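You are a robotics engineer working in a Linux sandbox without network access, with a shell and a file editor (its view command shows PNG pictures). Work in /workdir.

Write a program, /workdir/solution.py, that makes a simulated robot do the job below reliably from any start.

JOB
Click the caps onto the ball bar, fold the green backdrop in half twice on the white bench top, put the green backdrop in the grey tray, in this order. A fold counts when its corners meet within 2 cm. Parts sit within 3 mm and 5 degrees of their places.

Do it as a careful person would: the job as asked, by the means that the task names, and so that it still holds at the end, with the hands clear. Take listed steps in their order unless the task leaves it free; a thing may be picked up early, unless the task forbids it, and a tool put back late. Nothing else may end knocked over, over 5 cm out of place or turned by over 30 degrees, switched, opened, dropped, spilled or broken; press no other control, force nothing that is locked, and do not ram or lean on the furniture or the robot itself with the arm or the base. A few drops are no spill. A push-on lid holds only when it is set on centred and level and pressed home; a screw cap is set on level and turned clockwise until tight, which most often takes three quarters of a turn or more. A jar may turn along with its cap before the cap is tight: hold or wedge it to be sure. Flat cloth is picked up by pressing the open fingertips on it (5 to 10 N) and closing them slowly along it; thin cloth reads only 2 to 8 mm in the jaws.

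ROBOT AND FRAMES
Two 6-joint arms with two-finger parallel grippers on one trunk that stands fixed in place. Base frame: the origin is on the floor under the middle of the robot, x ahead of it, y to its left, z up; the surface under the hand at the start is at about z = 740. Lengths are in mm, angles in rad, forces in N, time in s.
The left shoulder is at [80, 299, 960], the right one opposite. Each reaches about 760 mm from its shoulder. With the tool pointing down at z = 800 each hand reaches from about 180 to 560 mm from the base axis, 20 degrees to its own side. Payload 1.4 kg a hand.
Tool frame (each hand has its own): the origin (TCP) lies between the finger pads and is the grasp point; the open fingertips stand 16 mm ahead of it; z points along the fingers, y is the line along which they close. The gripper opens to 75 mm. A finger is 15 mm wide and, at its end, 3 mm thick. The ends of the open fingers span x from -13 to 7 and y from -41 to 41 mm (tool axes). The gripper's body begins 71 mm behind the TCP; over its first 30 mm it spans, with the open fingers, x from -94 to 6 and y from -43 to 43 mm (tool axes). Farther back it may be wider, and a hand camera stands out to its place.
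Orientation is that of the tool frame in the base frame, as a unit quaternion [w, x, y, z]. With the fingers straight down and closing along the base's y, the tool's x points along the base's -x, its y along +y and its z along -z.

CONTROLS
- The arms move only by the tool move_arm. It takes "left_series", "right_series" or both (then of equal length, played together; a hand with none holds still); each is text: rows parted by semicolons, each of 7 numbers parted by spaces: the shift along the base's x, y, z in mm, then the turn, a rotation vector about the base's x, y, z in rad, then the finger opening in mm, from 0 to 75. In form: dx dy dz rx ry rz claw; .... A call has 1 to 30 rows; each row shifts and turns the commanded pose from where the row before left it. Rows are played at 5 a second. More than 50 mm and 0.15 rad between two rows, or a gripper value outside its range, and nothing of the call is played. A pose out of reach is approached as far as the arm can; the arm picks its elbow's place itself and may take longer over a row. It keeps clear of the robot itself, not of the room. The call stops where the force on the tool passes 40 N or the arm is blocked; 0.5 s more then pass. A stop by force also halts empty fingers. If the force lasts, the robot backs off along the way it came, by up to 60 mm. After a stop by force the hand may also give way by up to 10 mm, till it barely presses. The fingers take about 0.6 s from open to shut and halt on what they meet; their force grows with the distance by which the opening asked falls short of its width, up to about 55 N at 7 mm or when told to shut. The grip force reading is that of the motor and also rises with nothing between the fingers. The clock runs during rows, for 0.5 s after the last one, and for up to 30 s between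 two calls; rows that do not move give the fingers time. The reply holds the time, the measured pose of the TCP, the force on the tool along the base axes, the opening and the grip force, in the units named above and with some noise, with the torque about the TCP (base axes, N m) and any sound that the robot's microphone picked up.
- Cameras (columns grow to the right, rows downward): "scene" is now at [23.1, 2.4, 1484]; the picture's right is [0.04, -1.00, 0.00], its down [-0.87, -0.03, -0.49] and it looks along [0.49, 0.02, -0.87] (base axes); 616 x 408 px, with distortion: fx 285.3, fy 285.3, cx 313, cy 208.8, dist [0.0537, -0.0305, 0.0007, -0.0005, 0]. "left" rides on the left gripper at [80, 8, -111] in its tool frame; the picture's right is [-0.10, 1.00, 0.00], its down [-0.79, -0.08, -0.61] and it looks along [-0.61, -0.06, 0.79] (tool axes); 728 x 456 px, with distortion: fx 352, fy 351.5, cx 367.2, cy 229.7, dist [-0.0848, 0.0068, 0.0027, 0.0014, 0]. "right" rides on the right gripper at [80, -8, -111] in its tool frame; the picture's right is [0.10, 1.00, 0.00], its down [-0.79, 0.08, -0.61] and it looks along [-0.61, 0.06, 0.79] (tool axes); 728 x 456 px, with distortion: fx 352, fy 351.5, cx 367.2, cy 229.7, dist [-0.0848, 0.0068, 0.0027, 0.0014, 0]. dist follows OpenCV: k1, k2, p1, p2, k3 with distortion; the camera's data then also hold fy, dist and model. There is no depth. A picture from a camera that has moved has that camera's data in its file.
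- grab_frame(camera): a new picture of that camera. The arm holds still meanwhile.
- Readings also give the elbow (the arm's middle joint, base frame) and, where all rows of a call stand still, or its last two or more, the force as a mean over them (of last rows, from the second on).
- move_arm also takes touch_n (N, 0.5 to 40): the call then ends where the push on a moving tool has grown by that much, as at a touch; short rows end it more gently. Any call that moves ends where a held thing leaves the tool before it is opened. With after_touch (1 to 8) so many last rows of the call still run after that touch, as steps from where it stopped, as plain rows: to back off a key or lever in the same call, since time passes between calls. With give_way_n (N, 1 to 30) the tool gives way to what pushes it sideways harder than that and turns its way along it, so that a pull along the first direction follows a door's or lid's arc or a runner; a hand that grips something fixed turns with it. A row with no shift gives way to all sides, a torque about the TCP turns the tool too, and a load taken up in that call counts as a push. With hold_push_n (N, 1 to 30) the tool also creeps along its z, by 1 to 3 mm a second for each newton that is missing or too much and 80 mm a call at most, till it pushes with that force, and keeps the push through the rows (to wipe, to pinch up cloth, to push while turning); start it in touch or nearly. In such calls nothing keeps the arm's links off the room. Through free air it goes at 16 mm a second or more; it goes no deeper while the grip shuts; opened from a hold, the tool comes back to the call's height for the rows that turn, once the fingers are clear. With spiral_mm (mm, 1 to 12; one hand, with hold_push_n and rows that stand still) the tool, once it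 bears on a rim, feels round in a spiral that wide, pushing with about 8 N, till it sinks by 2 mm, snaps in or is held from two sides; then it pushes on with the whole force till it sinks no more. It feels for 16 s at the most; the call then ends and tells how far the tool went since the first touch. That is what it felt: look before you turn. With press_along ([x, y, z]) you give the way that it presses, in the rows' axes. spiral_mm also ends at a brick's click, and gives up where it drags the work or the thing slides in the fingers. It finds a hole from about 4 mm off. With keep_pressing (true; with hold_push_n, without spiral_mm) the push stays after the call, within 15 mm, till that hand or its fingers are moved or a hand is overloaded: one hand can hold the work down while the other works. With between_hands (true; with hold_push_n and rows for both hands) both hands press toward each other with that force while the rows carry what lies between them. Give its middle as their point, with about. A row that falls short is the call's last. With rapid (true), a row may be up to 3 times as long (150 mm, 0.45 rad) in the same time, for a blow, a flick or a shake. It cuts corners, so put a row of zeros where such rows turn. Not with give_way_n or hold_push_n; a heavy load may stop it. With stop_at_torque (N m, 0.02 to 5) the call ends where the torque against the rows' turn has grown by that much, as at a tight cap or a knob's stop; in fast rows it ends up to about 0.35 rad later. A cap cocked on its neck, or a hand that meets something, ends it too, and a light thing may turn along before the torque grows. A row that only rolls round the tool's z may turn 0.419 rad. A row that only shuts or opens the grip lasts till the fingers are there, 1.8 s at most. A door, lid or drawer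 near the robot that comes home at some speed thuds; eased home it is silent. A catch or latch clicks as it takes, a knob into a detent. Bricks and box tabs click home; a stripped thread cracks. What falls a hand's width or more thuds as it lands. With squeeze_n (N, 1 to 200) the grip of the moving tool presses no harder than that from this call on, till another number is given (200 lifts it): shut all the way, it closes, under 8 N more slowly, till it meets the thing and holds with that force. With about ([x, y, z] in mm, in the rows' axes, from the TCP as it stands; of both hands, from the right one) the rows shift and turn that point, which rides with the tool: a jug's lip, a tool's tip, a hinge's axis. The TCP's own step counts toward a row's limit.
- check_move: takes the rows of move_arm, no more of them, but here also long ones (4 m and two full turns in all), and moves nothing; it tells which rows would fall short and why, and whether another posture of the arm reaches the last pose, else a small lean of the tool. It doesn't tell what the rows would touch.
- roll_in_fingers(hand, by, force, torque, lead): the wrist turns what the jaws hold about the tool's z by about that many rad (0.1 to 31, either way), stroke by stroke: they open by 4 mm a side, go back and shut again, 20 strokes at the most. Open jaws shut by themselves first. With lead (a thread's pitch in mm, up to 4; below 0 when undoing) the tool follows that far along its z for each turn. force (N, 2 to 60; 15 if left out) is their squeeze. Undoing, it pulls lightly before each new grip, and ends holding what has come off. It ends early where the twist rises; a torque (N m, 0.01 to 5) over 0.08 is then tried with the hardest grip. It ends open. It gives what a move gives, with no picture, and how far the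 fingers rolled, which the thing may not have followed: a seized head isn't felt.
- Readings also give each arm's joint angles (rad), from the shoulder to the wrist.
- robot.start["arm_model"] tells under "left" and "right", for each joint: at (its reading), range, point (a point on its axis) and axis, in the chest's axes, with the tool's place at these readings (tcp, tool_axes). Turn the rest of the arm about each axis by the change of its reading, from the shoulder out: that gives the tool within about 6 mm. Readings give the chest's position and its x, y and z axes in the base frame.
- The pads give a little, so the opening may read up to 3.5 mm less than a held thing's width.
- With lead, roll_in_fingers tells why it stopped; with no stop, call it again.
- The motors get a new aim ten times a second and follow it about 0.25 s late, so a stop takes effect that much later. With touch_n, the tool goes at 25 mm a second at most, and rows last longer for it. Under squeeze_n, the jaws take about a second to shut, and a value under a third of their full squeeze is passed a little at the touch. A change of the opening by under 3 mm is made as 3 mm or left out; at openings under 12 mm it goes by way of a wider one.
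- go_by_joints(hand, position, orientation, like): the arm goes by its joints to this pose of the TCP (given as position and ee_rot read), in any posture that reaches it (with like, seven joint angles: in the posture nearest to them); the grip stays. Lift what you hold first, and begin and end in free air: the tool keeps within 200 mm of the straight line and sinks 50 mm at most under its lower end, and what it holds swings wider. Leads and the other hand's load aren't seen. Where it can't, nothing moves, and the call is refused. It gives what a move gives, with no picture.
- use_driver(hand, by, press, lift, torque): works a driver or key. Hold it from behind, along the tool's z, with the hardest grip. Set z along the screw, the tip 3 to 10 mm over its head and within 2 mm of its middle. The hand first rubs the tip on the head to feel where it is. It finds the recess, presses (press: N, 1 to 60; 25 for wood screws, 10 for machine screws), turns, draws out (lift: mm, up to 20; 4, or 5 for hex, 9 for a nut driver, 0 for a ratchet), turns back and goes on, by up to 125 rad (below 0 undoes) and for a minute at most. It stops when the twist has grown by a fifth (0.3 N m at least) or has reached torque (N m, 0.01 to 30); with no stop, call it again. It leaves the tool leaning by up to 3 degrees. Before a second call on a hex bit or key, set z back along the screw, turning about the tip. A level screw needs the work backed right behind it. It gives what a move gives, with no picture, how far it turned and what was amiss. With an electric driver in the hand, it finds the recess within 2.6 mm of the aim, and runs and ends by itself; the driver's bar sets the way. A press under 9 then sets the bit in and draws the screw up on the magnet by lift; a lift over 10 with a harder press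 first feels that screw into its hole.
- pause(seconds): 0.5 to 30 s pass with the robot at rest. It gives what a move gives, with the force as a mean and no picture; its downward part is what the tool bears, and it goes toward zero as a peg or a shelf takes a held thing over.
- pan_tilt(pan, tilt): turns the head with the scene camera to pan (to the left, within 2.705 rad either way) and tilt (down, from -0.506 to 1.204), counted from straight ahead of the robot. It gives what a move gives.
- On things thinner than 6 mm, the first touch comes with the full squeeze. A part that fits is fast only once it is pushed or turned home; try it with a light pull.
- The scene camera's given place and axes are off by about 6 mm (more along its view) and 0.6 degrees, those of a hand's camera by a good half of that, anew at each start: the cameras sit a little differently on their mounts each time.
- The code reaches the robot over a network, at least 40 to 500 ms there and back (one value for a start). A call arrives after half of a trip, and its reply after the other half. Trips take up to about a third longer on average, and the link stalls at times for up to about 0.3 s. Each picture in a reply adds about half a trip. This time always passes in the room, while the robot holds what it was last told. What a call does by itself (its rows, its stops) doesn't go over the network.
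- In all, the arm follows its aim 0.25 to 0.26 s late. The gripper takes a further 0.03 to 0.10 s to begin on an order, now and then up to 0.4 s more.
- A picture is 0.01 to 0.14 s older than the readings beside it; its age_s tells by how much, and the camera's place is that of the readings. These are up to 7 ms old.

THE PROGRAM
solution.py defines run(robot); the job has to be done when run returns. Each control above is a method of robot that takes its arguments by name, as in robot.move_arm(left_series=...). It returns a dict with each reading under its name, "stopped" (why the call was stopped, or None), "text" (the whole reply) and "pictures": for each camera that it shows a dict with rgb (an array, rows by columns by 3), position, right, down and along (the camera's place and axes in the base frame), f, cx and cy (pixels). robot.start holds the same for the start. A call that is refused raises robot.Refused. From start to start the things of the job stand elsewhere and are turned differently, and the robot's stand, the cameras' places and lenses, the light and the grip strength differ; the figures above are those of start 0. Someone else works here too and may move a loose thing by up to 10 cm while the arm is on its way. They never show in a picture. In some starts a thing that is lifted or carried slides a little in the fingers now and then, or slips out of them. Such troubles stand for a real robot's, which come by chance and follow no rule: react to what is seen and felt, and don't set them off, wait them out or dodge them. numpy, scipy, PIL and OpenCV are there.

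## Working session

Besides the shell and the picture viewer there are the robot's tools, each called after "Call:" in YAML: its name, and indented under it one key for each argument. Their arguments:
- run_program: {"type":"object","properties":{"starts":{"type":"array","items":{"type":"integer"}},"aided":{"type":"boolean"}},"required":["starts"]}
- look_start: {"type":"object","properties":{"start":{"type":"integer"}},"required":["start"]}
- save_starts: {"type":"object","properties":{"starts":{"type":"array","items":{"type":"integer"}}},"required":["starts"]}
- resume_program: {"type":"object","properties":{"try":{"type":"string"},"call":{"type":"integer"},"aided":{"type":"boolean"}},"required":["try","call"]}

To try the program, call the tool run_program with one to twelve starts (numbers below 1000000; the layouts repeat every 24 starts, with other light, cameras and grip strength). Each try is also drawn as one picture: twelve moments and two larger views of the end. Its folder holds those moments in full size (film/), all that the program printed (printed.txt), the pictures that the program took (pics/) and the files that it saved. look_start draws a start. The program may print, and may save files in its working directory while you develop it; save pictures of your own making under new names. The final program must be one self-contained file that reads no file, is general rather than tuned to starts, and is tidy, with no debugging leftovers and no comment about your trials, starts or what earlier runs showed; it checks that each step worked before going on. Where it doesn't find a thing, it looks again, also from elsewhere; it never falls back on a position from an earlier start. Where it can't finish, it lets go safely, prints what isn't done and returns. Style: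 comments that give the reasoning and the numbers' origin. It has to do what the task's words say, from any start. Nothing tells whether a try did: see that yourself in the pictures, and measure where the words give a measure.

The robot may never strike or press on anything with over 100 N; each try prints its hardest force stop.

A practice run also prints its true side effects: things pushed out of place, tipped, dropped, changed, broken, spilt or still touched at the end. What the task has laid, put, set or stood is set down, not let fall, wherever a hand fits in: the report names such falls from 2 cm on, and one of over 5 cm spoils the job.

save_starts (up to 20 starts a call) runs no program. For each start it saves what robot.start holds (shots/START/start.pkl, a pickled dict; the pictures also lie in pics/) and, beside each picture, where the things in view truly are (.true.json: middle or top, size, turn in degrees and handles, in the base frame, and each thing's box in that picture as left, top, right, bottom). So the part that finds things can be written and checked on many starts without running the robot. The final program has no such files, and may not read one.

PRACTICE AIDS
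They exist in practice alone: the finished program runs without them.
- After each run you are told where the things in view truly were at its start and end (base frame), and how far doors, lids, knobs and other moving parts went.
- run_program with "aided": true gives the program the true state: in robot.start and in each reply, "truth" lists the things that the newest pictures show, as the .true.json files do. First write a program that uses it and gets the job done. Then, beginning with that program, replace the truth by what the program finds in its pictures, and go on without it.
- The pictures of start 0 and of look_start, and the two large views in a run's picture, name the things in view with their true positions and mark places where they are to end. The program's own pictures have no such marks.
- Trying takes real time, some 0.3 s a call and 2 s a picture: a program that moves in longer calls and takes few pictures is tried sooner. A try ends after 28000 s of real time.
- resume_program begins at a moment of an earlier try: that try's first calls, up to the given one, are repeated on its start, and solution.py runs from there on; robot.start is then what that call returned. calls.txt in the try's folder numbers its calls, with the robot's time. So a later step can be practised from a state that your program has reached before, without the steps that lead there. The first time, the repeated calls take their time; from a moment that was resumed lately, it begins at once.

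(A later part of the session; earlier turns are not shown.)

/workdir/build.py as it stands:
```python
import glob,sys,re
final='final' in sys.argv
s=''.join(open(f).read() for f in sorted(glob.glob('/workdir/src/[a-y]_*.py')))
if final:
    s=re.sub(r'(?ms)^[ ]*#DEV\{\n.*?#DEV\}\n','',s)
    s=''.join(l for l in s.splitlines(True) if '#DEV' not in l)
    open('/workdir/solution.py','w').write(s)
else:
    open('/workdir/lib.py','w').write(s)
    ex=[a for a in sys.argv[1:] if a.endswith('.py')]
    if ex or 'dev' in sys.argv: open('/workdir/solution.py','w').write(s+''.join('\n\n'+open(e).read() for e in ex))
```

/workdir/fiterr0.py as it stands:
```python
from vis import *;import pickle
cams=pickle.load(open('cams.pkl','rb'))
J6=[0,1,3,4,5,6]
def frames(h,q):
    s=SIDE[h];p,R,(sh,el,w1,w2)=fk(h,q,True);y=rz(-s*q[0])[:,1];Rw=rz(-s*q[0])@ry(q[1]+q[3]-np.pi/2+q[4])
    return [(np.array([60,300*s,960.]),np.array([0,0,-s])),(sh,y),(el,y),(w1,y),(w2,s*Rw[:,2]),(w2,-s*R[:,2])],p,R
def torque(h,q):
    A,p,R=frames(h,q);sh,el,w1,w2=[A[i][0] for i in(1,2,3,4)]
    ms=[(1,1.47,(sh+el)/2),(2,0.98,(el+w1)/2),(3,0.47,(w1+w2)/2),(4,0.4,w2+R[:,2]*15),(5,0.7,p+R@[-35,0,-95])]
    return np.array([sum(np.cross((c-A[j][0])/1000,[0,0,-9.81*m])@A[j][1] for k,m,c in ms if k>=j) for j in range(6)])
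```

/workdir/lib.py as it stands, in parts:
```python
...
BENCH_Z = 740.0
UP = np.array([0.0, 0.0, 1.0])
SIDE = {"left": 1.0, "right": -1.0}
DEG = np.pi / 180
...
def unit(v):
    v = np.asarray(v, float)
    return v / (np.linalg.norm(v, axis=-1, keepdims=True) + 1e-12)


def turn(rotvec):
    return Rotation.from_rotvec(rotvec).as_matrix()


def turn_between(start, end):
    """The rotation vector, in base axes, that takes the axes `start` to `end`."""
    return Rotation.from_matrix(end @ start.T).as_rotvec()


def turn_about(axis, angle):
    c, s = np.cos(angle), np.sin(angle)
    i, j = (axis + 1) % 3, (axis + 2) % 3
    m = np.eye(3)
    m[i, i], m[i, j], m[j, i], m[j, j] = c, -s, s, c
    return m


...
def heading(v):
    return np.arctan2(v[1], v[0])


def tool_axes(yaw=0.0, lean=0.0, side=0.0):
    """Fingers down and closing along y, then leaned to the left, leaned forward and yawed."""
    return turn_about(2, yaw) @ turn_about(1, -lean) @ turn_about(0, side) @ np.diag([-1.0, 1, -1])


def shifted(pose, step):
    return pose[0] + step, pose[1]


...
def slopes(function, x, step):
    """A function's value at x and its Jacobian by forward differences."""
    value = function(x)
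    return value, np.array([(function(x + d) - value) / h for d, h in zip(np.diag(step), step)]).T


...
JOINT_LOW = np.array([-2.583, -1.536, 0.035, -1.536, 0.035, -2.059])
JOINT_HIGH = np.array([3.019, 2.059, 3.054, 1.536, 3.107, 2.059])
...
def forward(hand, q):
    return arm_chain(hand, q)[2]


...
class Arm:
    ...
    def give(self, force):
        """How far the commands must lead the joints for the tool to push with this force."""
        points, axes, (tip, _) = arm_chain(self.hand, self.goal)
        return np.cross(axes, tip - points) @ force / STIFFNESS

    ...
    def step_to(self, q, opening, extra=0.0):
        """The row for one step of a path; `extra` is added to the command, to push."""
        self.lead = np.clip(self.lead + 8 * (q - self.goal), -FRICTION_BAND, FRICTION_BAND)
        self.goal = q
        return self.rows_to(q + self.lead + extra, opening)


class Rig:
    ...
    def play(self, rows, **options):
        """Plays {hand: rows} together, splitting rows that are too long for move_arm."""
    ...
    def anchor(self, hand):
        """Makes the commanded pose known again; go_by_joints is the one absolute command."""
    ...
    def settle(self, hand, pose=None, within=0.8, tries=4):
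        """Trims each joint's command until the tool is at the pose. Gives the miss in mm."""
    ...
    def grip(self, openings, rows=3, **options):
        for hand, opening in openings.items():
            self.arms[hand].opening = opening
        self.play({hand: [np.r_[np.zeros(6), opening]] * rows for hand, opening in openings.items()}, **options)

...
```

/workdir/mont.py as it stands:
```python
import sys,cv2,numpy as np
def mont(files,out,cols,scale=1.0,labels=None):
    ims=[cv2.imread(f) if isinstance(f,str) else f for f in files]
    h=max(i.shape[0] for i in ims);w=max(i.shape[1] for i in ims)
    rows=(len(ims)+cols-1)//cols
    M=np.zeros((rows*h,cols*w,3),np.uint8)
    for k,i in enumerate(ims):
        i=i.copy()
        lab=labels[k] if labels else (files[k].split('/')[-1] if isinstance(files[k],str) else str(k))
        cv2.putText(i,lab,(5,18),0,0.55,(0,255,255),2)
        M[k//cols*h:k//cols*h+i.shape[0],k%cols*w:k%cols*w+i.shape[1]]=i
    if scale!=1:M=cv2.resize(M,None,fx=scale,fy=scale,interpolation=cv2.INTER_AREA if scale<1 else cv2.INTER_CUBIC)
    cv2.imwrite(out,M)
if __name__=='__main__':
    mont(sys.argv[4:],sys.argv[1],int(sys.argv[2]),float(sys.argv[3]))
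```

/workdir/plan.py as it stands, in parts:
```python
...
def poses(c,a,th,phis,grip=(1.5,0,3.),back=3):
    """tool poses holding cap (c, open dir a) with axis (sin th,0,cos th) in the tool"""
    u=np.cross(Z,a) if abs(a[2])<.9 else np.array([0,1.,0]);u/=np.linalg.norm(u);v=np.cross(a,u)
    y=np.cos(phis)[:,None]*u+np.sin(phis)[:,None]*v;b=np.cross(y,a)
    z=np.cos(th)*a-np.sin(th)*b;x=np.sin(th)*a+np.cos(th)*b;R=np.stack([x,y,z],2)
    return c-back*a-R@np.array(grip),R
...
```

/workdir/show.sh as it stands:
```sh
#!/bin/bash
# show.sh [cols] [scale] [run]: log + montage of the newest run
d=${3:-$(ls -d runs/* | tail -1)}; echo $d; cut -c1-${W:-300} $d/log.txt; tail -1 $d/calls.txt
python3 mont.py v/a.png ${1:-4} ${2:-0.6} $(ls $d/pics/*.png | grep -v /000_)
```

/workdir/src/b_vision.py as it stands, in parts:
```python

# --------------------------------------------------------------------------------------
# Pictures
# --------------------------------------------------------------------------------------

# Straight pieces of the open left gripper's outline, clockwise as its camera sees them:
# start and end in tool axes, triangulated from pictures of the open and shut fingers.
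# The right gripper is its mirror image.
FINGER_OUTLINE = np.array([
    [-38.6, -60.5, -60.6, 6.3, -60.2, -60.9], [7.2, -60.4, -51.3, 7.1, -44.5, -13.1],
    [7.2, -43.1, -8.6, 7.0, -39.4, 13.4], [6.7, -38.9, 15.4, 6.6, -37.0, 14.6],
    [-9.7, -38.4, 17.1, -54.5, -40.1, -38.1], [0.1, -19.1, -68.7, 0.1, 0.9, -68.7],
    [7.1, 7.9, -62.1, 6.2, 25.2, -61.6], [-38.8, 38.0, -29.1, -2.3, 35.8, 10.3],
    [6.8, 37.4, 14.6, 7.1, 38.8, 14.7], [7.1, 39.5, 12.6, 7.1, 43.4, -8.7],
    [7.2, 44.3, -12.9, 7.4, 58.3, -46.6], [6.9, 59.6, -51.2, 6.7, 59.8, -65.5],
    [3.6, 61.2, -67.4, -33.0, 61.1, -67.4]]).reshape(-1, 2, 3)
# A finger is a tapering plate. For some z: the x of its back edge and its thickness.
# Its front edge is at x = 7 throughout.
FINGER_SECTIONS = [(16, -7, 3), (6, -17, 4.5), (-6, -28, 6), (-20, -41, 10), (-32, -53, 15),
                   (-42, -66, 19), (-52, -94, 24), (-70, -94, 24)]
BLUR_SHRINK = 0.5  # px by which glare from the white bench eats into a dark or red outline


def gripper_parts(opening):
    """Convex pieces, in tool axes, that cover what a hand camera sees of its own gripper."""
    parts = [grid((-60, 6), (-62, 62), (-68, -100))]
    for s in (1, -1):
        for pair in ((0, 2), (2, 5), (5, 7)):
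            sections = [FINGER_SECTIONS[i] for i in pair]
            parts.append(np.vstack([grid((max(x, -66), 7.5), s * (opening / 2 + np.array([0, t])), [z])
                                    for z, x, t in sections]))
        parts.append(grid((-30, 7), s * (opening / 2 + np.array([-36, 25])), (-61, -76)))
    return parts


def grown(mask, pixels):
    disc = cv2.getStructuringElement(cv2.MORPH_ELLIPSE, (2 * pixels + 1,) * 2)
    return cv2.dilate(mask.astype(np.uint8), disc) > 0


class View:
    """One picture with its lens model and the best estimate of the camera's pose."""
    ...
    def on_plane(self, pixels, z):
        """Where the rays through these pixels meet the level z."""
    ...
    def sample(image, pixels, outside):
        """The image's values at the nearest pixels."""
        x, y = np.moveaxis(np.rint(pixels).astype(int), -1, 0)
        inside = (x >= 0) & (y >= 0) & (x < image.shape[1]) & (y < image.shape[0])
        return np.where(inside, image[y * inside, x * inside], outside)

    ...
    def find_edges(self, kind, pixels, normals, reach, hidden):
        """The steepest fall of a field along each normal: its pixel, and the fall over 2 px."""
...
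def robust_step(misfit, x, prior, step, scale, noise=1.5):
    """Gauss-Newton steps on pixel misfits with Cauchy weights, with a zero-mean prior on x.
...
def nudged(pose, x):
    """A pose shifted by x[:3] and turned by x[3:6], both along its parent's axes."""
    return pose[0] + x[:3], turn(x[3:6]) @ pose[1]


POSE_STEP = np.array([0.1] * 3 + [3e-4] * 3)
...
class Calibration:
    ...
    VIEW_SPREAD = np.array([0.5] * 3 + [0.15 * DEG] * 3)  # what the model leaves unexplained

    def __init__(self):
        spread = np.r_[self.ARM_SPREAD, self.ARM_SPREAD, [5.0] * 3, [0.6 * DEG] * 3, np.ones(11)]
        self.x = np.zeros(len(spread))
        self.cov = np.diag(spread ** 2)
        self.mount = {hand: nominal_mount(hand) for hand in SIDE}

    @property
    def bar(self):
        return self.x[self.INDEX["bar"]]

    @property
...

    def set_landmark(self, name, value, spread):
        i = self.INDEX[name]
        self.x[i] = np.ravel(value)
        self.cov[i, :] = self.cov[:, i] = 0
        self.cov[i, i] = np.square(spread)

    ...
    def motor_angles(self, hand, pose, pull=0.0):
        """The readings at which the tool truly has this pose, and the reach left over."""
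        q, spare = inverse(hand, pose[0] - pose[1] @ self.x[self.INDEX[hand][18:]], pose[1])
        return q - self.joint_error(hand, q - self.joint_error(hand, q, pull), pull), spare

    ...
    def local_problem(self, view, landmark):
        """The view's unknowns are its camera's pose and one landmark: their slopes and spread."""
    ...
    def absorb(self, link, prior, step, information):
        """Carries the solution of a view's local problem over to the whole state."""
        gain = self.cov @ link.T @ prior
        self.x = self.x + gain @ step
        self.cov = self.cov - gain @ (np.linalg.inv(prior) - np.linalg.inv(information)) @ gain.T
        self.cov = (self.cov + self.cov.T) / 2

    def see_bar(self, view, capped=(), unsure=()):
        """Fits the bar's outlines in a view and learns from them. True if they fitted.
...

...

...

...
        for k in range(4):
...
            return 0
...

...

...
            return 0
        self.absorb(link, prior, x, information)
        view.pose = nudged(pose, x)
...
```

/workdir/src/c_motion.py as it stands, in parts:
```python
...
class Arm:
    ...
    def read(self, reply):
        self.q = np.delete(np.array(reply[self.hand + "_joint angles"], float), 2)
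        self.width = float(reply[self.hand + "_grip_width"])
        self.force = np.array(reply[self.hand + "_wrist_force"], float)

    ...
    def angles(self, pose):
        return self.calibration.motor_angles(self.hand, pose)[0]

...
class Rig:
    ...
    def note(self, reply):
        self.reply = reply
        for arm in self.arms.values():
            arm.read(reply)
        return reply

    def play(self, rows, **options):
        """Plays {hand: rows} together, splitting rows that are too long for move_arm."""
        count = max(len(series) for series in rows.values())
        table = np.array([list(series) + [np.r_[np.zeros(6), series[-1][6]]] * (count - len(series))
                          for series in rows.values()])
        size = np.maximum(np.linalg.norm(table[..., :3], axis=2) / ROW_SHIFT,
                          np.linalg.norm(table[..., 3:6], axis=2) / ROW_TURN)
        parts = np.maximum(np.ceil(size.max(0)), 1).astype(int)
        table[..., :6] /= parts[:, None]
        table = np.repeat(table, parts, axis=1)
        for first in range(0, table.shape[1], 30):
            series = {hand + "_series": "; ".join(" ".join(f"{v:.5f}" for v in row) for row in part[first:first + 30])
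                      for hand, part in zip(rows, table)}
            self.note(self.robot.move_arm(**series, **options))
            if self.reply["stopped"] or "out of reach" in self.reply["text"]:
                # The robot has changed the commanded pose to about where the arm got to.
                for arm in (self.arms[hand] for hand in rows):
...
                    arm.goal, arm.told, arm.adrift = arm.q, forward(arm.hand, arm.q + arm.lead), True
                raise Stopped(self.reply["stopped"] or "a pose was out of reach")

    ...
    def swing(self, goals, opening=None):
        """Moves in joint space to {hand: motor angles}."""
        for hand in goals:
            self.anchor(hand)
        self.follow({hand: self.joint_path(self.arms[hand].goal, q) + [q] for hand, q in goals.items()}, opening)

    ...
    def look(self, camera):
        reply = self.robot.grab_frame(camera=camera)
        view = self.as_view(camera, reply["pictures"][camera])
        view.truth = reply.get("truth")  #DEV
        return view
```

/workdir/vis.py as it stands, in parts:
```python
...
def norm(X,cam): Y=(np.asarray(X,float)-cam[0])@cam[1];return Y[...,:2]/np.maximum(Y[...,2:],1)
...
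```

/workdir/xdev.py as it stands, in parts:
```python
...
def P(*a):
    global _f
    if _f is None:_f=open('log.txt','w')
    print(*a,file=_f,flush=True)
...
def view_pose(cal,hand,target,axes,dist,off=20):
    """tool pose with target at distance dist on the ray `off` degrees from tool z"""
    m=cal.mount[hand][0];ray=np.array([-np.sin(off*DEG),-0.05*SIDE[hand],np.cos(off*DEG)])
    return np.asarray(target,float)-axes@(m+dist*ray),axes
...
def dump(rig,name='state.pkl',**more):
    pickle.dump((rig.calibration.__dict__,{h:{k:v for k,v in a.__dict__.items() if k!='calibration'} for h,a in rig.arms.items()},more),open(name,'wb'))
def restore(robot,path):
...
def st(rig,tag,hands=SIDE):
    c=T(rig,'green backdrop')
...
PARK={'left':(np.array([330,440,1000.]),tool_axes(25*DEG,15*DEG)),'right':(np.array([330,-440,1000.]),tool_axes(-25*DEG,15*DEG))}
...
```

View /workdir/v/a.png

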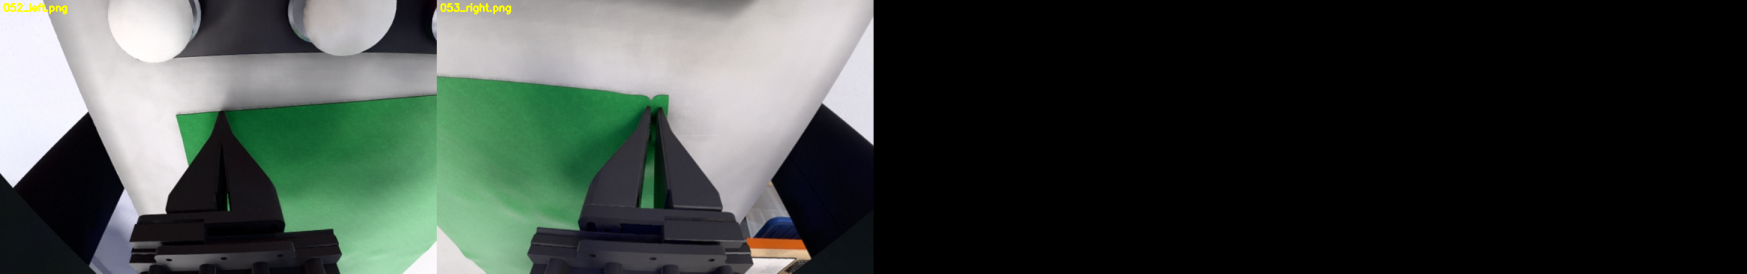

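```bash
cd /workdir
python3 - <<'E'
p='/workdir/src/b_vision.py';s=open(p).read()
s=s.replace('''# --------------------------------------------------------------------------------------
# Self-calibration''','''# --------------------------------------------------------------------------------------
# The cloth
# --------------------------------------------------------------------------------------

CLOTH_Z = BENCH_Z + 1.0


def raised(points, z=CLOTH_Z):
    points = np.asarray(points, float)[..., :2]
    return np.concatenate([points, np.full_like(points[..., :1], z)], -1)


def fit_line(points, scale):
    """A robust line through 2D points: a point on it, its direction and the share that fits."""
    middle, along = np.median(points, 0), unit(np.median(points[len(points) // 2:], 0) - np.median(points[:len(points) // 2], 0))
    for width in (3 * scale, scale, scale):
        weight = 1 / (1 + ((points - middle) @ [-along[1], along[0]] / width) ** 2)
        middle = weight @ points / weight.sum()
        along = np.linalg.svd((points - middle) * np.sqrt(weight)[:, None], full_matrices=False)[2][0]
    return middle, along, np.mean(np.abs((points - middle) @ [-along[1], along[0]]) < scale)


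def find_corner(view, corners, k, doubt, z=CLOTH_Z, span=70.0):
    """Where corner k of a flat green polygon shows, from its two edges; None if it does not."""
    corners = raised(corners, z)
    corner, ways = corners[k], [unit(corners[(k + d) % 4] - corners[k]) for d in (1, -1)]
    pixel_size = np.linalg.norm(corner - view.pose[0]) / view.focal[0]
    for reach in (np.clip(doubt / pixel_size, 3, 40), 3):
        lines = []
        for way, other in (ways, ways[::-1]):
            points = corner + np.linspace(max(6, 2.5 * pixel_size), span, 20)[:, None] * way
            pixels = view.pixels(points)
            normals = unit(view.pixels(points + way) - pixels)[:, ::-1] * [1, -1]
            normals *= -np.sign(((view.pixels(points + other) - pixels) * normals).sum(1))[:, None]
            found, strength = view.find_edges("green", pixels, normals, reach, view.hidden)
            good = (strength > 0.035) & view.sample(view.green, found - 3 * normals, False) \\
                & (view.sample(view.field["white"], found + 3 * normals, 0) > 0.3)  # bench, not arm, beyond it
            if good.sum() < 9 or not good[:8].any():
                return None
            middle, along, share = fit_line(view.on_plane(found[good], z)[:, :2], 0.4 + 0.5 * pixel_size)
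            if (share < 0.7 and reach == 3) or abs(along @ way[:2]) < 0.95:
                return None
            lines.append((middle, along * np.sign(along @ way[:2])))
        (a, u), (b, v) = lines
        corner, ways = raised(a + u * np.linalg.solve(np.c_[u, -v], b - a)[0], z), [raised(u, 0), raised(v, 0)]
    return corner


# --------------------------------------------------------------------------------------
# Self-calibration''')
s+='''
    def see_cloth(self, view):
        """Learns from the corners of the cloth while it lies open. Gives how many were used."""
        pose, link, prior = self.local_problem(view, "cloth")
        view.pose, corners, step = pose, self.cloth, np.r_[POSE_STEP, np.full(8, 0.1)]
        spread, seen = np.linalg.inv(prior), {}

        def pixels(x):
            return view.pixels(raised(corners + x[6:].reshape(4, 2)), nudged(pose, x))

        move = slopes(lambda x: pixels(x).ravel(), np.zeros(14), step)[1].reshape(4, 2, -1)
        sizes = np.linalg.norm(raised(corners) - pose[0], axis=1) / view.focal[0]
        for k in range(4):
            doubt = 3 * np.sqrt(np.trace(move[k] @ spread @ move[k].T)) * sizes[k]
            found = find_corner(view, corners, k, doubt + 3)
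            if found is not None:
                seen[k] = view.pixels(found)
        if not seen:
            return 0
        keys = list(seen)
        noise = np.hypot(0.5, 0.7 / sizes[keys])[:, None]  # px; the cloth's own corner is good to 0.7 mm

        def misfit(x):
            return ((pixels(x)[keys] - list(seen.values())) / noise).ravel()

        x, information, r = robust_step(misfit, np.zeros(14), prior, step, np.inf, noise=1.0)
        view.cloth_fit = (len(keys), x @ prior @ x + r @ r)  #DEV
        if x @ prior @ x + r @ r > 12 + 5 * len(keys):
            return 0
        self.absorb(link, prior, x, information)
        view.pose = nudged(pose, x)
        return len(keys)
'''
s=s.replace('''    def set_landmark''','''    @property
    def cloth(self):
        return self.x[self.INDEX["cloth"]].reshape(4, 2)

    def set_landmark''')
open(p,'w').write(s)
p='/workdir/src/c_motion.py';s=open(p).read()
s=s.replace('''                # The robot has changed the commanded pose to about where the arm got to.
                for arm in (self.arms[hand] for hand in rows):
                    arm.goal, arm.told, arm.adrift = arm.q, forward(arm.hand, arm.q + arm.lead), True
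''','''                # The robot has changed the commanded pose to about where the arm got to.
                for arm in (self.arms[hand] for hand in rows):
                    arm.lead = arm.lead * ("now the measured one" not in self.reply["text"])
                    arm.goal, arm.told, arm.adrift = arm.q, forward(arm.hand, arm.q + arm.lead), True
''')
open(p,'w').write(s)
E
cat >> xdev.py <<'E'
def cloth_cal(rig):
    cal=rig.calibration;C=cloth(rig);cal.set_landmark('cloth',C[:,:2]+[1,-1],3.0);mid=C.mean(0)
    v=rig.look('scene');P('scene',cal.see_bar(v),cal.see_cloth(v),getattr(v,'cloth_fit',0))
    for h in SIDE:
        s=SIDE[h];n=C[0 if s>0 else 1];f=C[3 if s>0 else 2]
        for tgt,y,l,sd,d in[(mid,0,10,0,330),(mid,-90*s,20,0,330),((n+f)/2,-90*s,0,0,300),(n,-90*s,0,0,220),(n,-20*s,0,0,220),(f,0,30,0,220),(mid,-45*s,25,0,300)]:
            pose=view_pose(cal,h,tgt,turn_about(1,-(l if abs(y)==90 else 0)*DEG)@tool_axes(y*DEG,(0 if abs(y)==90 else l)*DEG,sd*DEG),d,off=15)
            q,sp=cal.motor_angles(h,pose)
            if sp<10 or pose[0][2]<820 or (q<JOINT_LOW+.1).any() or (q>JOINT_HIGH-.1).any() or (pose[0]+pose[1]@[87,0,-120])[0]<195:P('skip',h,y,l,sp,pose[0]);continue
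            rig.swing({h:q});v=rig.look(h);pre=v.pose;k=cal.see_cloth(v);ok=cal.see_bar(v)
            P(h,y,l,k,np.array(getattr(v,'cloth_fit',0)),ok,np.array(getattr(v,'bar_fit',0)),'moved',v.pose[0]-pre[0],turn_between(pre[1],v.pose[1])/DEG,cal.x[cal.INDEX[h][:6]]/DEG)
        rig.swing({h:rig.arms[h].angles(PARK[h])})
    P(cal.cloth-C[:,:2],cal.bar)
E
cat > x6.py <<'E'
def run(robot):
    rig=restore(robot,'/workdir/runs/014_start0/state.pkl');cloth_cal(rig)
    rig.note(robot.pause(seconds=.5));st(rig,'end');dump(rig)
E
python3 build.py xdev.py x6.py
```

```text
(no output)
```

Call:
resume_program:
  try: "014_start0"
  call: 25
  aided: true

```text
start 0: the program ran to its end; ended at 90 s after 30 calls; force stops 0; side effects: none; picture: runs/017_start0/film.png
truly, at the start (base frame, mm): sphere cap middle [653.0, 451.0, 759.0], turned -31.0 degrees; sphere cap middle [361.0, 394.0, 759.0], turned 169.0 degrees; sphere cap middle [281.0, 362.0, 759.0], turned -144.0 degrees; sphere cap middle [476.0, 379.0, 759.0], turned 149.0 degrees; green backdrop middle [440.0, 44.0, 741.0], its own corners [[278.0, 225.0, 741.0], [296.0, -154.0, 741.0], [604.0, -137.0, 741.0], [582.0, 241.0, 742.0]], 98% lying open; white bench top top [498.0, -295.0, 740.0], turned -90.0 degrees; tray top [412.0, -342.0, 744.0], turned -90.0 degrees; ball bar middle [383.0, 290.0, 771.0], turned -90.0 degrees; grey tray middle [412.0, -342.0, 752.0], turned -90.0 degrees
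truly, at the end (base frame, mm): sphere cap middle [653.0, 451.0, 759.0], turned -31.0 degrees; sphere cap middle [361.0, 394.0, 759.0], turned 169.0 degrees; sphere cap middle [281.0, 362.0, 759.0], turned -144.0 degrees; sphere cap middle [476.0, 379.0, 759.0], turned 149.0 degrees; green backdrop middle [440.0, 44.0, 741.0], its own corners [[278.0, 225.0, 741.0], [296.0, -154.0, 741.0], [604.0, -137.0, 741.0], [582.0, 241.0, 742.0]], 98% lying open; white bench top top [498.0, -295.0, 740.0], turned -90.0 degrees; tray top [412.0, -342.0, 744.0], turned -90.0 degrees; hexagon post middle [351.0, -546.0, 776.0], turned -90.0 degrees; hexagon post middle [409.0, -546.0, 776.0], turned -90.0 degrees; hexagon post middle [351.0, -604.0, 776.0], turned -90.0 degrees; hexagon post middle [467.0, -546.0, 776.0], turned -90.0 degrees; grey tray middle [412.0, -342.0, 752.0], turned -90.0 degrees; hexagon post middle [409.0, -604.0, 776.0], turned -90.0 degrees; ball bar middle [383.0, 290.0, 771.0], turned -90.0 degrees; post holder middle [438.0, -575.0, 747.0], turned -90.0 degrees; hexagon post middle [467.0, -604.0, 776.0], turned -90.0 degrees
```

```bash
cd /workdir && ./show.sh
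```

```text
runs/017_start0
scene True 4 (4, np.float64(2.765112106127429))
left 0 10 1 [1. 8.] False [ 0.46 23.1  87.  ] moved [2.24 2.79 0.63] [0.15 0.11 0.91] [-0.62  0.99 -0.83  1.7  -0.45  0.65]
left -90.0 20 0 0 False 0 moved [0. 0. 0.] [ 0. -0.  0.] [-0.62  0.99 -0.83  1.7  -0.45  0.65]
left -90.0 0 2 [2.   7.83] True [  0.77   6.02 211.  ] moved [-0.33  0.16  3.07] [ 0.35  0.22 -0.25] [-0.55  0.95 -1.24  2.27 -0.32  0.67]
left -90.0 0 1 [ 1.   15.04] True [  0.83  18.81 139.  ] moved [1.46 1.78 0.31] [ 0.4  -0.25 -0.15] [-0.32  1.1  -1.39  2.34 -0.19  1.  ]
left -20.0 0 2 [ 2.   10.57] True [  0.88  21.96 146.  ] moved [1.95 1.   2.66] [ 0.23 -0.22 -0.36] [-0.34  1.18 -1.39  2.54 -0.18  0.79]
left 0 30 1 [ 1. 15.] False 0 moved [-2.8  -0.86 -1.05] [ 0.16  1.01 -0.  ] [-0.16  1.35 -1.45  2.61 -0.03  0.91]
left -45.0 25 2 [2.   5.06] False 0 moved [-1.07 -0.32 -0.12] [ 0.03  0.26 -0.21] [-0.13  1.36 -1.42  2.59 -0.02  0.97]
skip right 0 10 7.761265078364943 [393.34  33.13 947.51]
right 90.0 20 0 0 True [ 0.92  0.37 71.  ] moved [-0.09 -0.15 -0.29] [-0.01 -0.11 -0.14] [ 0.19 -0.66  0.9   0.5   1.8   0.23]
right 90.0 0 2 [ 2.   13.13] False 0 moved [ 3.   -0.19 -1.9 ] [ 0.44 -0.72 -0.2 ] [-0.08 -0.39  0.93 -0.34  1.71  0.21]
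right 90.0 0 1 [1.   7.08] False 0 moved [1.38 0.33 1.03] [-0.18 -0.18 -0.09] [-0.05 -0.19  0.64 -0.17  1.82  0.32]
right 20.0 0 1 [1.   8.85] True [ 0.92  0.16 53.  ] moved [1.39 1.28 0.99] [-0.   -0.24  0.02] [-0.02 -0.03  0.5  -0.12  1.93  0.35]
right 0 30 1 [ 1.   14.61] False 0 moved [-0.27  3.32  1.35] [ 0.26 -0.52  0.24] [ 0.42 -0.14  0.75 -0.19  2.01  0.52]
right 45.0 25 3 [3.   3.72] True [ 0.96  1.68 98.  ] moved [0.26 0.1  0.12] [ 0.25 -0.11 -0.23] [ 0.23 -0.16  0.83 -0.33  1.96  0.57]
[[-1.14 -1.83]
 [-1.02 -1.72]
 [-2.49 -2.63]
 [-2.09  1.03]] [381.23 289.4   -0.  ]
end t 90.2 l [ 330.8  441.5 1001.3] e[0.3 2.  1.7] F[ 1.6  0.7 -1.5] w75.1 r [ 330.1 -439.1  997.6] e[-1.4 -0.  -1.9] F[ 4.9 -1.4  1.7] w75.1 ([[278, 225, 741], [296, -154, 741], [604, -137, 741], [582, 241, 742]], 752.0, 0.98)
55 90.2 s pause
```

```bash
cd /workdir && cat fiterr2.py | head -80; cat fitcam.py | head -60
```

```text
from fiterr0 import *
from fitfing import NOM
FM={0:[-0.6,-2.29,0.62,-0.01,-0.18,-0.19],1:[-0.17,2.14,0.52,-0.41,0.08,-0.27],3:[-1.54,1.99,3.26,0.31,0.2,-0.09]}
groups=dict(off=[3]*6,k=[.001,.2,.2,1,1,.001],bl=[.2]*6,fl=[3]*3,base=[.001,.001,3],tilt=[.3,.3],gain=[2]*6,frot=[.5]*3,sg=[.001,.001,.001,.5,.5,.5])
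def run(s,use):
    D=pickle.load(open(f'runs/005_start{s}/data.pkl','rb'))
    Q=[ik('left',np.array(p['read']['left_position']),qmat(p['read']['left_ee_rot'])) for p in D['pics']]
    QC=[ik('left',*p['cmd']['left']) for p in D['pics']];Qm=np.mean(Q,0)
    T=np.array([torque('left',q) for q in Q]);T[:,1:3]-=5;S=np.array([np.clip((qc-q)[J6]/np.radians([.3,.7,.7,.7,.7,.5]),-1,1) for q,qc in zip(Q,QC)])
    m0=NOM['left'];fm=np.array(FM[s]);m=(m0[0]+fm[:3]+[.5,.8,1],expm(np.radians(fm[3:]))@m0[1])
    sig=np.concatenate([groups[g] for g in use])
    def un(x):
        d={g:np.zeros(len(v)) for g,v in groups.items()};i=0
        for g in use:n=len(groups[g]);d[g]=x[i:i+n]*sig[i:i+n];i+=n
        return d
    def pred(d,i):
        q=Q[i].copy();q[J6]+=np.radians(d['off']+d['k']*T[i]+d['bl']*S[i]+d['gain']*(Q[i]-Qm)[J6]+d['sg']*np.tanh(T[i]/.05));p,R=fk('left',q)
        B=expm(np.radians(np.r_[d['tilt'],0]));o=np.array([60,300,900.]);p=o+B@(p-o)+d['base'];R=B@R
        return p+R@(m[0]+d['fl']),R@expm(np.radians(d['frot']))@m[1]
    Ls=[np.linalg.cholesky(np.linalg.inv(C*2+np.diag([.3**2]*3+[.001**2]*3))).T for cam,M,rms,C in cams[s]]
    def res(x):
        d=un(x);r=[]
        for i,(cam,M,rms,C) in enumerate(cams[s]):
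            c=pred(d,i);r.append(Ls[i]@np.r_[c[0]-cam[0],rotvec(c[1]@cam[1].T)])
        return np.r_[np.concatenate(r),x]
    r=least_squares(res,np.zeros(len(sig)),loss='soft_l1',max_nfev=15);d=un(r.x)
    print(s,'cost %.0f'%r.cost,' '.join(f'{g}{d[g]}' for g in use if g not in('bl',)))
for use in (['off','k','bl'],['off','k','bl','fl'],['off','k','bl','base'],['off','k','bl','gain'],['off','k','bl','frot','sg'],['off','k','bl','fl','base','tilt','gain','frot']):
    for s in(0,1,3):run(s,use)
from vis import *;from mont import mont;import pickle,sys
G=dict(a=35.,b=105.,r=15.,z=787.,h=754.,fr=16.,fh=3.,fz=761.5,cr=19.,cl=50.,L=260.,W=44.)
def bodies(tr,cam,G):
    B=[]
    for t in tr:
        c=np.array(t.get('centre',[0,0,0]),float)
        if t['name']=='sphere cap':
            y=np.radians(t['yaw']);B.append(('red',cyl(c,[np.cos(y),np.sin(y),0],G['cr'],G['cl'])))
        if t['name']=='green backdrop':B.append(('green',np.array(t['corners'])))
        if t['name']=='ball bar':
            B.append(('dark',box(c,G['L'],G['W'],740,G['h'])))
            for dx in(-G['b'],-G['a'],G['a'],G['b']):
                B.append(('white',sphere(np.array([c[0]+dx,c[1],G['z']]),G['r'],cam)))
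                B.append(('flange',cyl(np.array([c[0]+dx,c[1],G['fz']]),[0,0,1],G['fr'],G['fh'])))
    return B
def measure(p,F,hid,tr,cam,G,rng):
    B=bodies(tr,cam,G);M=[]
    hull=[norm(X,cam) for k,X in B]
    for i,(k,X) in enumerate(B):
        P,u,N=outline(p,X,cam,4 if k!='green' else 15)
        if not len(P):continue
        ok=np.ones(len(P),bool);n=norm(P,cam)
        for j,(k2,X2) in enumerate(B):
            if j!=i and ((X2-cam[0])@cam[1][:,2]).min()>20 and (k2=='white' or (k2=='flange' and k!='red') or (k2=='red' and k=='red')):
                ok&=hulldist(hull[j],n)*p['f']>2
        if k=='green': ok&=(np.linalg.norm(P[:,None]-X[None],axis=2).min(1)<40)
        off,st=seek(F['white' if k=='flange' else k],u,N,rng,hid)
        ok&=st>(0.08 if k in('red','green') else 0.13)
        M.append((i,k,P[ok],u[ok]+off[ok,None]*N[ok],N[ok]))
    return M
def fit(p,tr,G,cam=None):
    F=fields(p['rgb']);hid=gripmask(p,12)
    if cam is None:
        cam=camof(p);H,W=hid.shape;Tm=np.zeros((H,W,3),np.float32)
        for k,X in bodies(tr,cam,G):
            P,u,N=outline(p,X,cam)
            if k=='green':
                c=X;P=np.vstack([np.linspace(c[i],c[(i+1)%4],30) for i in range(4)]);u=dist(p,np.clip(norm(P,cam),-1.3,1.3))
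            if len(u)>2:cv2.fillPoly(Tm,[np.int32(u)],{'red':(1,0,0),'green':(0,.3,0),'dark':(0,0,1)}.get(k,(0,0,0)))
        I=np.dstack([redmask(p['rgb']),greenmask(p['rgb'])*.3,p['rgb'].max(2)<90]).astype(np.float32)-0.1;I[hid]=0
        s=cv2.matchTemplate(cv2.copyMakeBorder(I,40,40,40,40,0),Tm,cv2.TM_CCORR);dy,dx=np.array(np.unravel_index(s.argmax(),s.shape))-40
        cam=(cam[0],cam[1]@expm([dy/p['f'],-dx/p['f'],0]));rs=(12,8,5,3,2,2)
    else:rs=(2,)
    for rng in rs:
        M=measure(p,F,hid,tr,cam,G,rng);P,u,N=[np.vstack([m[k] for m in M]) for k in(2,3,4)]
        r=least_squares(lambda x:np.r_[((proj(p,P,moved(cam,x))-u)*N).sum(1),x[:3]/10,x[3:]/.05],np.zeros(6),loss='soft_l1',f_scale=rng/4,x_scale=[1,1,1,.003,.003,.003])
        cam=moved(cam,r.x)
    return cam,M,np.sqrt(np.mean(r.fun**2)),np.linalg.inv(r.jac.T@r.jac)
if __name__=='__main__':
    out={};ims=[]
    for s in(0,1,3):
        D=pickle.load(open(f'runs/005_start{s}/data.pkl','rb'));tr=D['start']['truth'];out[s]=[]
        for p in D['pics']:
            cam,M,rms,C=fit(p,tr,G);out[s].append((cam,M,rms,C))
            c0=camof(p)
            if s==0:print(cam[0]-c0[0],rotvec(cam[1]@c0[1].T)*57.3,round(rms,2),sum(len(m[2]) for m in M),np.sqrt(np.diag(C))[:3])
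            im=bgr(p,2)
            for k,X in bodies(tr,cam,G):
                if k!='green':draw(im,p,X,cam,s=2)
            ims.append(im)
```

View /workdir/v/a.png

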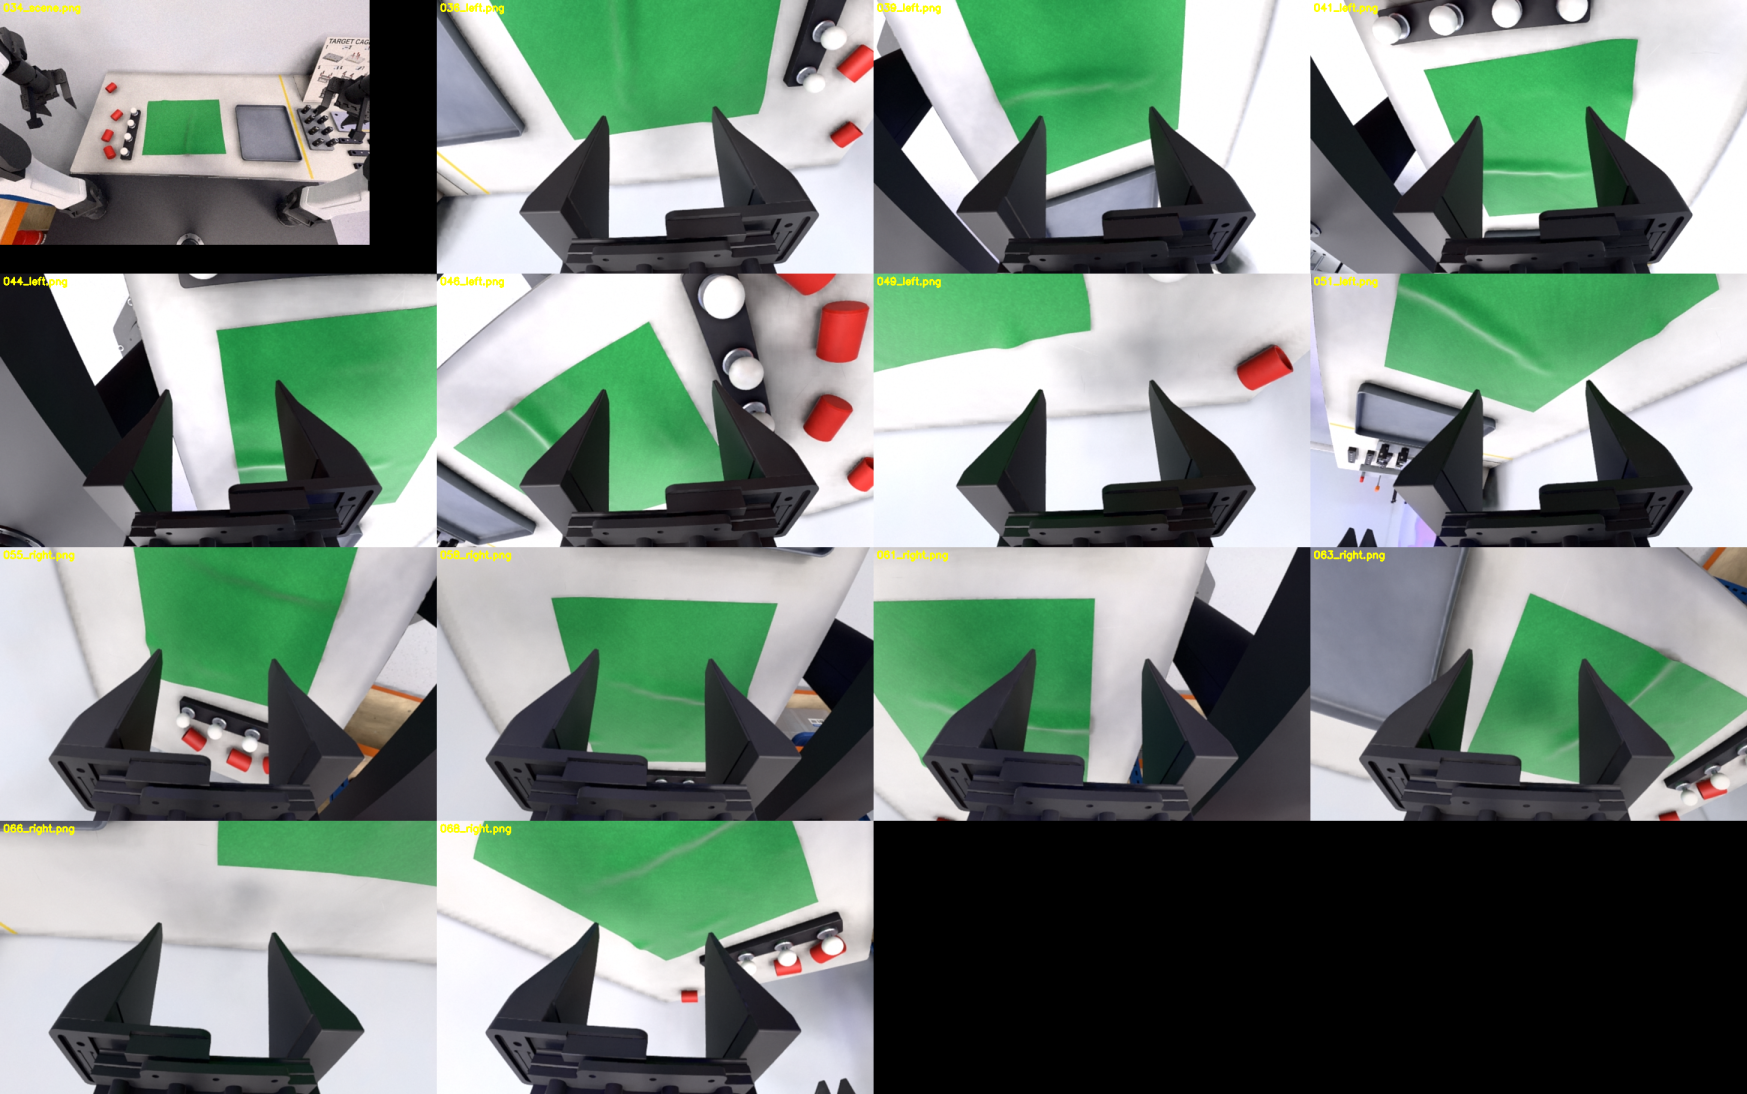

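```bash
cd /workdir && cat fiterr0.py; timeout 550 python3 fiterr2.py
```

```text
from vis import *;import pickle
cams=pickle.load(open('cams.pkl','rb'))
J6=[0,1,3,4,5,6]
def frames(h,q):
    s=SIDE[h];p,R,(sh,el,w1,w2)=fk(h,q,True);y=rz(-s*q[0])[:,1];Rw=rz(-s*q[0])@ry(q[1]+q[3]-np.pi/2+q[4])
    return [(np.array([60,300*s,960.]),np.array([0,0,-s])),(sh,y),(el,y),(w1,y),(w2,s*Rw[:,2]),(w2,-s*R[:,2])],p,R
def torque(h,q):
    A,p,R=frames(h,q);sh,el,w1,w2=[A[i][0] for i in(1,2,3,4)]
    ms=[(1,1.47,(sh+el)/2),(2,0.98,(el+w1)/2),(3,0.47,(w1+w2)/2),(4,0.4,w2+R[:,2]*15),(5,0.7,p+R@[-35,0,-95])]
    return np.array([sum(np.cross((c-A[j][0])/1000,[0,0,-9.81*m])@A[j][1] for k,m,c in ms if k>=j) for j in range(6)])
left [  80.3905    7.6804 -110.7214   -0.0975    0.9952   -0.0002   -0.7868   -0.0772   -0.6124   -0.6095   -0.0596    0.7905] [0.3614 0.2778 0.1582 0.0011 0.0001 0.0012]
right [  80.6553   -7.7065 -110.9249    0.0974    0.9952   -0.0003   -0.787     0.0769   -0.6122   -0.6092    0.0598    0.7907] [0.5229 0.5406 0.1836 0.001  0.0001 0.001 ]
0 cost 164 off[-0.58  2.57 -2.6   3.32 -0.09  0.23] k[-0.   -0.21  0.1  -0.14 -1.68 -0.  ]
1 cost 112 off[-0.41  0.01  0.02  0.66 -0.26  0.48] k[-0.   -0.04 -0.03  0.43 -1.33 -0.  ]
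3 cost 73 off[ 0.86  0.44 -0.67  1.16  2.15  2.91] k[-0.   -0.03  0.02  0.54 -0.46 -0.  ]
0 cost 149 off[-0.57  2.21 -3.27  4.2  -0.08  0.23] k[ 0.   -0.18 -0.11  0.49 -0.86 -0.  ] fl[0.02 0.18 4.56]
1 cost 112 off[-0.42  0.01  0.05  0.62 -0.26  0.47] k[-0.   -0.04 -0.01  0.4  -1.38 -0.  ] fl[-0.1  -0.05 -0.18]
3 cost 69 off[ 0.88  0.47 -0.79  1.23  2.15  2.94] k[ 0.   -0.03 -0.01  0.59 -0.36 -0.  ] fl[0.46 0.23 0.23]
0 cost 164 off[-0.58  2.51 -2.76  3.52 -0.09  0.22] k[-0.   -0.2   0.08 -0.11 -1.69 -0.  ] base[ 0.   -0.   -0.94]
1 cost 112 off[-0.41 -0.03 -0.07  0.77 -0.26  0.48] k[-0.   -0.04 -0.06  0.47 -1.33 -0.  ] base[ 0.    0.   -0.62]
3 cost 73 off[ 0.86  0.4  -0.76  1.28  2.15  2.92] k[ 0.   -0.03  0.    0.55 -0.48 -0.  ] base[ 0.  -0.  -0.6]
0 cost 149 off[-0.58  2.52 -2.67  3.42 -0.1   0.26] k[-0.   -0.09  0.44 -1.09 -0.64 -0.  ] gain[-0.36 -0.45  0.51 -0.67  0.45  0.07]
1 cost 103 off[-0.43 -0.18 -0.02  0.73 -0.3   0.46] k[ 0.    0.13 -0.04  0.25  0.27 -0.  ] gain[ 0.02 -1.08  0.3   0.1   0.93  0.08]
3 cost 71 off[ 0.85  0.45 -0.72  1.23  2.14  2.91] k[ 0.   -0.03  0.17  0.23 -0.66 -0.  ] gain[-0.02  0.27  0.28 -0.03 -0.12 -0.  ]
0 cost 155 off[-0.53  2.51 -2.54  3.27 -0.04  0.09] k[ 0.   -0.21  0.16 -0.25 -1.58 -0.  ] frot[ 0.09 -0.02 -0.15] sg[ 0.    0.    0.    0.04 -0.05 -0.39]
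1 cost 94 off[-0.41  0.04  0.02  0.6  -0.26  0.33] k[ 0.   -0.03 -0.06  0.04 -1.22 -0.  ] frot[ 0.08 -0.09 -0.12] sg[ 0.    0.   -0.    0.2  -0.06 -0.15]
3 cost 68 off[ 0.87  0.41 -0.66  1.16  2.15  2.79] k[-0.   -0.03 -0.02  0.22 -0.57 -0.  ] frot[ 0.02  0.03 -0.13] sg[ 0.    0.   -0.    0.1   0.04 -0.05]
0 cost 125 off[-0.52  1.3  -3.54  4.67  0.05  0.3 ] k[ 0.   -0.03  0.15 -0.63 -0.25 -0.  ] fl[ 0.85 -0.06  3.47] base[ 0.    0.   -2.23] tilt[-0.03  0.8 ] gain[-0.21 -0.83  0.48 -0.96  0.73  0.05] frot[-0.  -0.1 -0. ]
1 cost 85 off[-0.45  1.6  -0.37  0.7  -0.2   0.41] k[-0.    0.14  0.01  0.23  0.29 -0.  ] fl[ 0.48 -0.16  0.65] base[0.   0.   0.76] tilt[-0.4  -1.41] gain[-0.18 -1.34  0.37  0.18  0.08  0.07] frot[ 0.02 -0.01  0.  ]
3 cost 63 off[ 0.88  0.77 -0.97  1.35  2.25  2.87] k[ 0.   -0.01  0.13  0.33  0.41 -0.  ] fl[ 0.83 -0.1   0.28] base[ 0.   -0.   -0.27] tilt[-0.12 -0.26] gain[-0.09  0.12  0.31  0.03  0.24 -0.01] frot[ 0.01 -0.03 -0.05]
```

```bash
cd /workdir && cat >> xdev.py <<'E'
def press_pose(p,R,w):
    low=min((R@[x,y,16])[2] for x in(-7,7) for y in(-w/2,w/2));c=R@[0,0,16];return np.array([p[0]-c[0],p[1]-c[1],p[2]-low]),R
def pinch1(rig,poses,w,F=7,rate=4,first=True):
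    if first:rig.swing({h:rig.arms[h].angles(shifted(p,50*UP)) for h,p in poses.items()},opening=w)
    lines(rig,{h:[shifted(p,14*UP)] for h,p in poses.items()},opening=w)
    lines(rig,{h:[shifted(p,7*UP)] for h,p in poses.items()},step=4)
    for h in poses:rig.settle(h,shifted(poses[h],7*UP),within=1.0)
    lines(rig,{h:[shifted(p,-2*UP)] for h,p in poses.items()},step=3)
    rows={};out={}
    for h in poses:
        a=rig.arms[h];e=a.give(-F*UP)
        rows[h]=[a.step_to(a.goal,w,e*t) for t in(.5,1,1)]
    rig.play(rows)
    for h in poses:a=rig.arms[h];out[h]=[a.pose[0]-poses[h][0],turn_between(poses[h][1],a.pose[1])/DEG,a.force[2]]
    ws=list(np.arange(w-rate,0,-rate))+[0,0,0]
    rig.play({h:[np.r_[0,0,.05*(-1)**i,0,0,0,x] for i,x in enumerate(ws+[0]*(len(ws)%2))] for h in poses})
    for h in poses:a=rig.arms[h];a.opening=0;out[h]+=[a.pose[0]-poses[h][0],a.width]
    return out
E
cat > x7.py <<'E'
def run(robot):
    rig=restore(robot,'/workdir/runs/017_start0/state.pkl');cal=rig.calibration
    L=[(44,6,1,4),(44,6,2.5,4),(44,6,4,4),(44,6,0,4),(44,6,-1.5,4),(32,6,1.5,4),(44,3,1.5,4),(44,11,1.5,4),(44,6,1.5,10),(60,6,1.5,5),(24,6,1.5,4)]
    for h in('right','left'):
      s=SIDE[h];a=rig.arms[h]
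      for i,(w,F,tilt,rate) in enumerate(L):
        C=cloth(rig);n=C[0 if s>0 else 1];u=unit(C[2]+C[3]-C[0]-C[1]);u[2]=0;v=np.cross(UP,u)
        R=turn(-tilt*DEG*v)@tool_axes(heading(u)-s*np.pi/2)
        g=n+(w/2+8)*u-s*v*16;g[2]=741;pose=press_pose(g,R,w)
        try:
            t=rig.reply['time'];o=pinch1(rig,{h:pose},w,F,rate,i==0)[h]
            if i in(0,5):rig.look(h)
            lines(rig,{h:[shifted(pose,30*UP)]});w2=a.width;z=cloth(rig)[0 if s>0 else 1][2]
            lines(rig,{h:[shifted(pose,3*UP)]});rig.grip({h:w},rows=1);lines(rig,{h:[shifted(pose,25*UP)]})
            P(h,(w,F,tilt,rate),*o,'lifted',w2,z,'shift',(cloth(rig)-C)[[0 if s>0 else 1,2],:2].ravel(),'%.0fs'%(rig.reply['time']-t))
        except Stopped as e:
            P(h,(w,F,tilt,rate),*o,'STOP',e);rig.grip({h:w},rows=1);lines(rig,{h:[shifted(pose,25*UP)]});rig.anchor(h)
      lines(rig,{h:[shifted(pose,100*UP)]});rig.swing({h:a.angles(PARK[h])})
E
python3 build.py xdev.py x7.py
```

```text
(no output)
```

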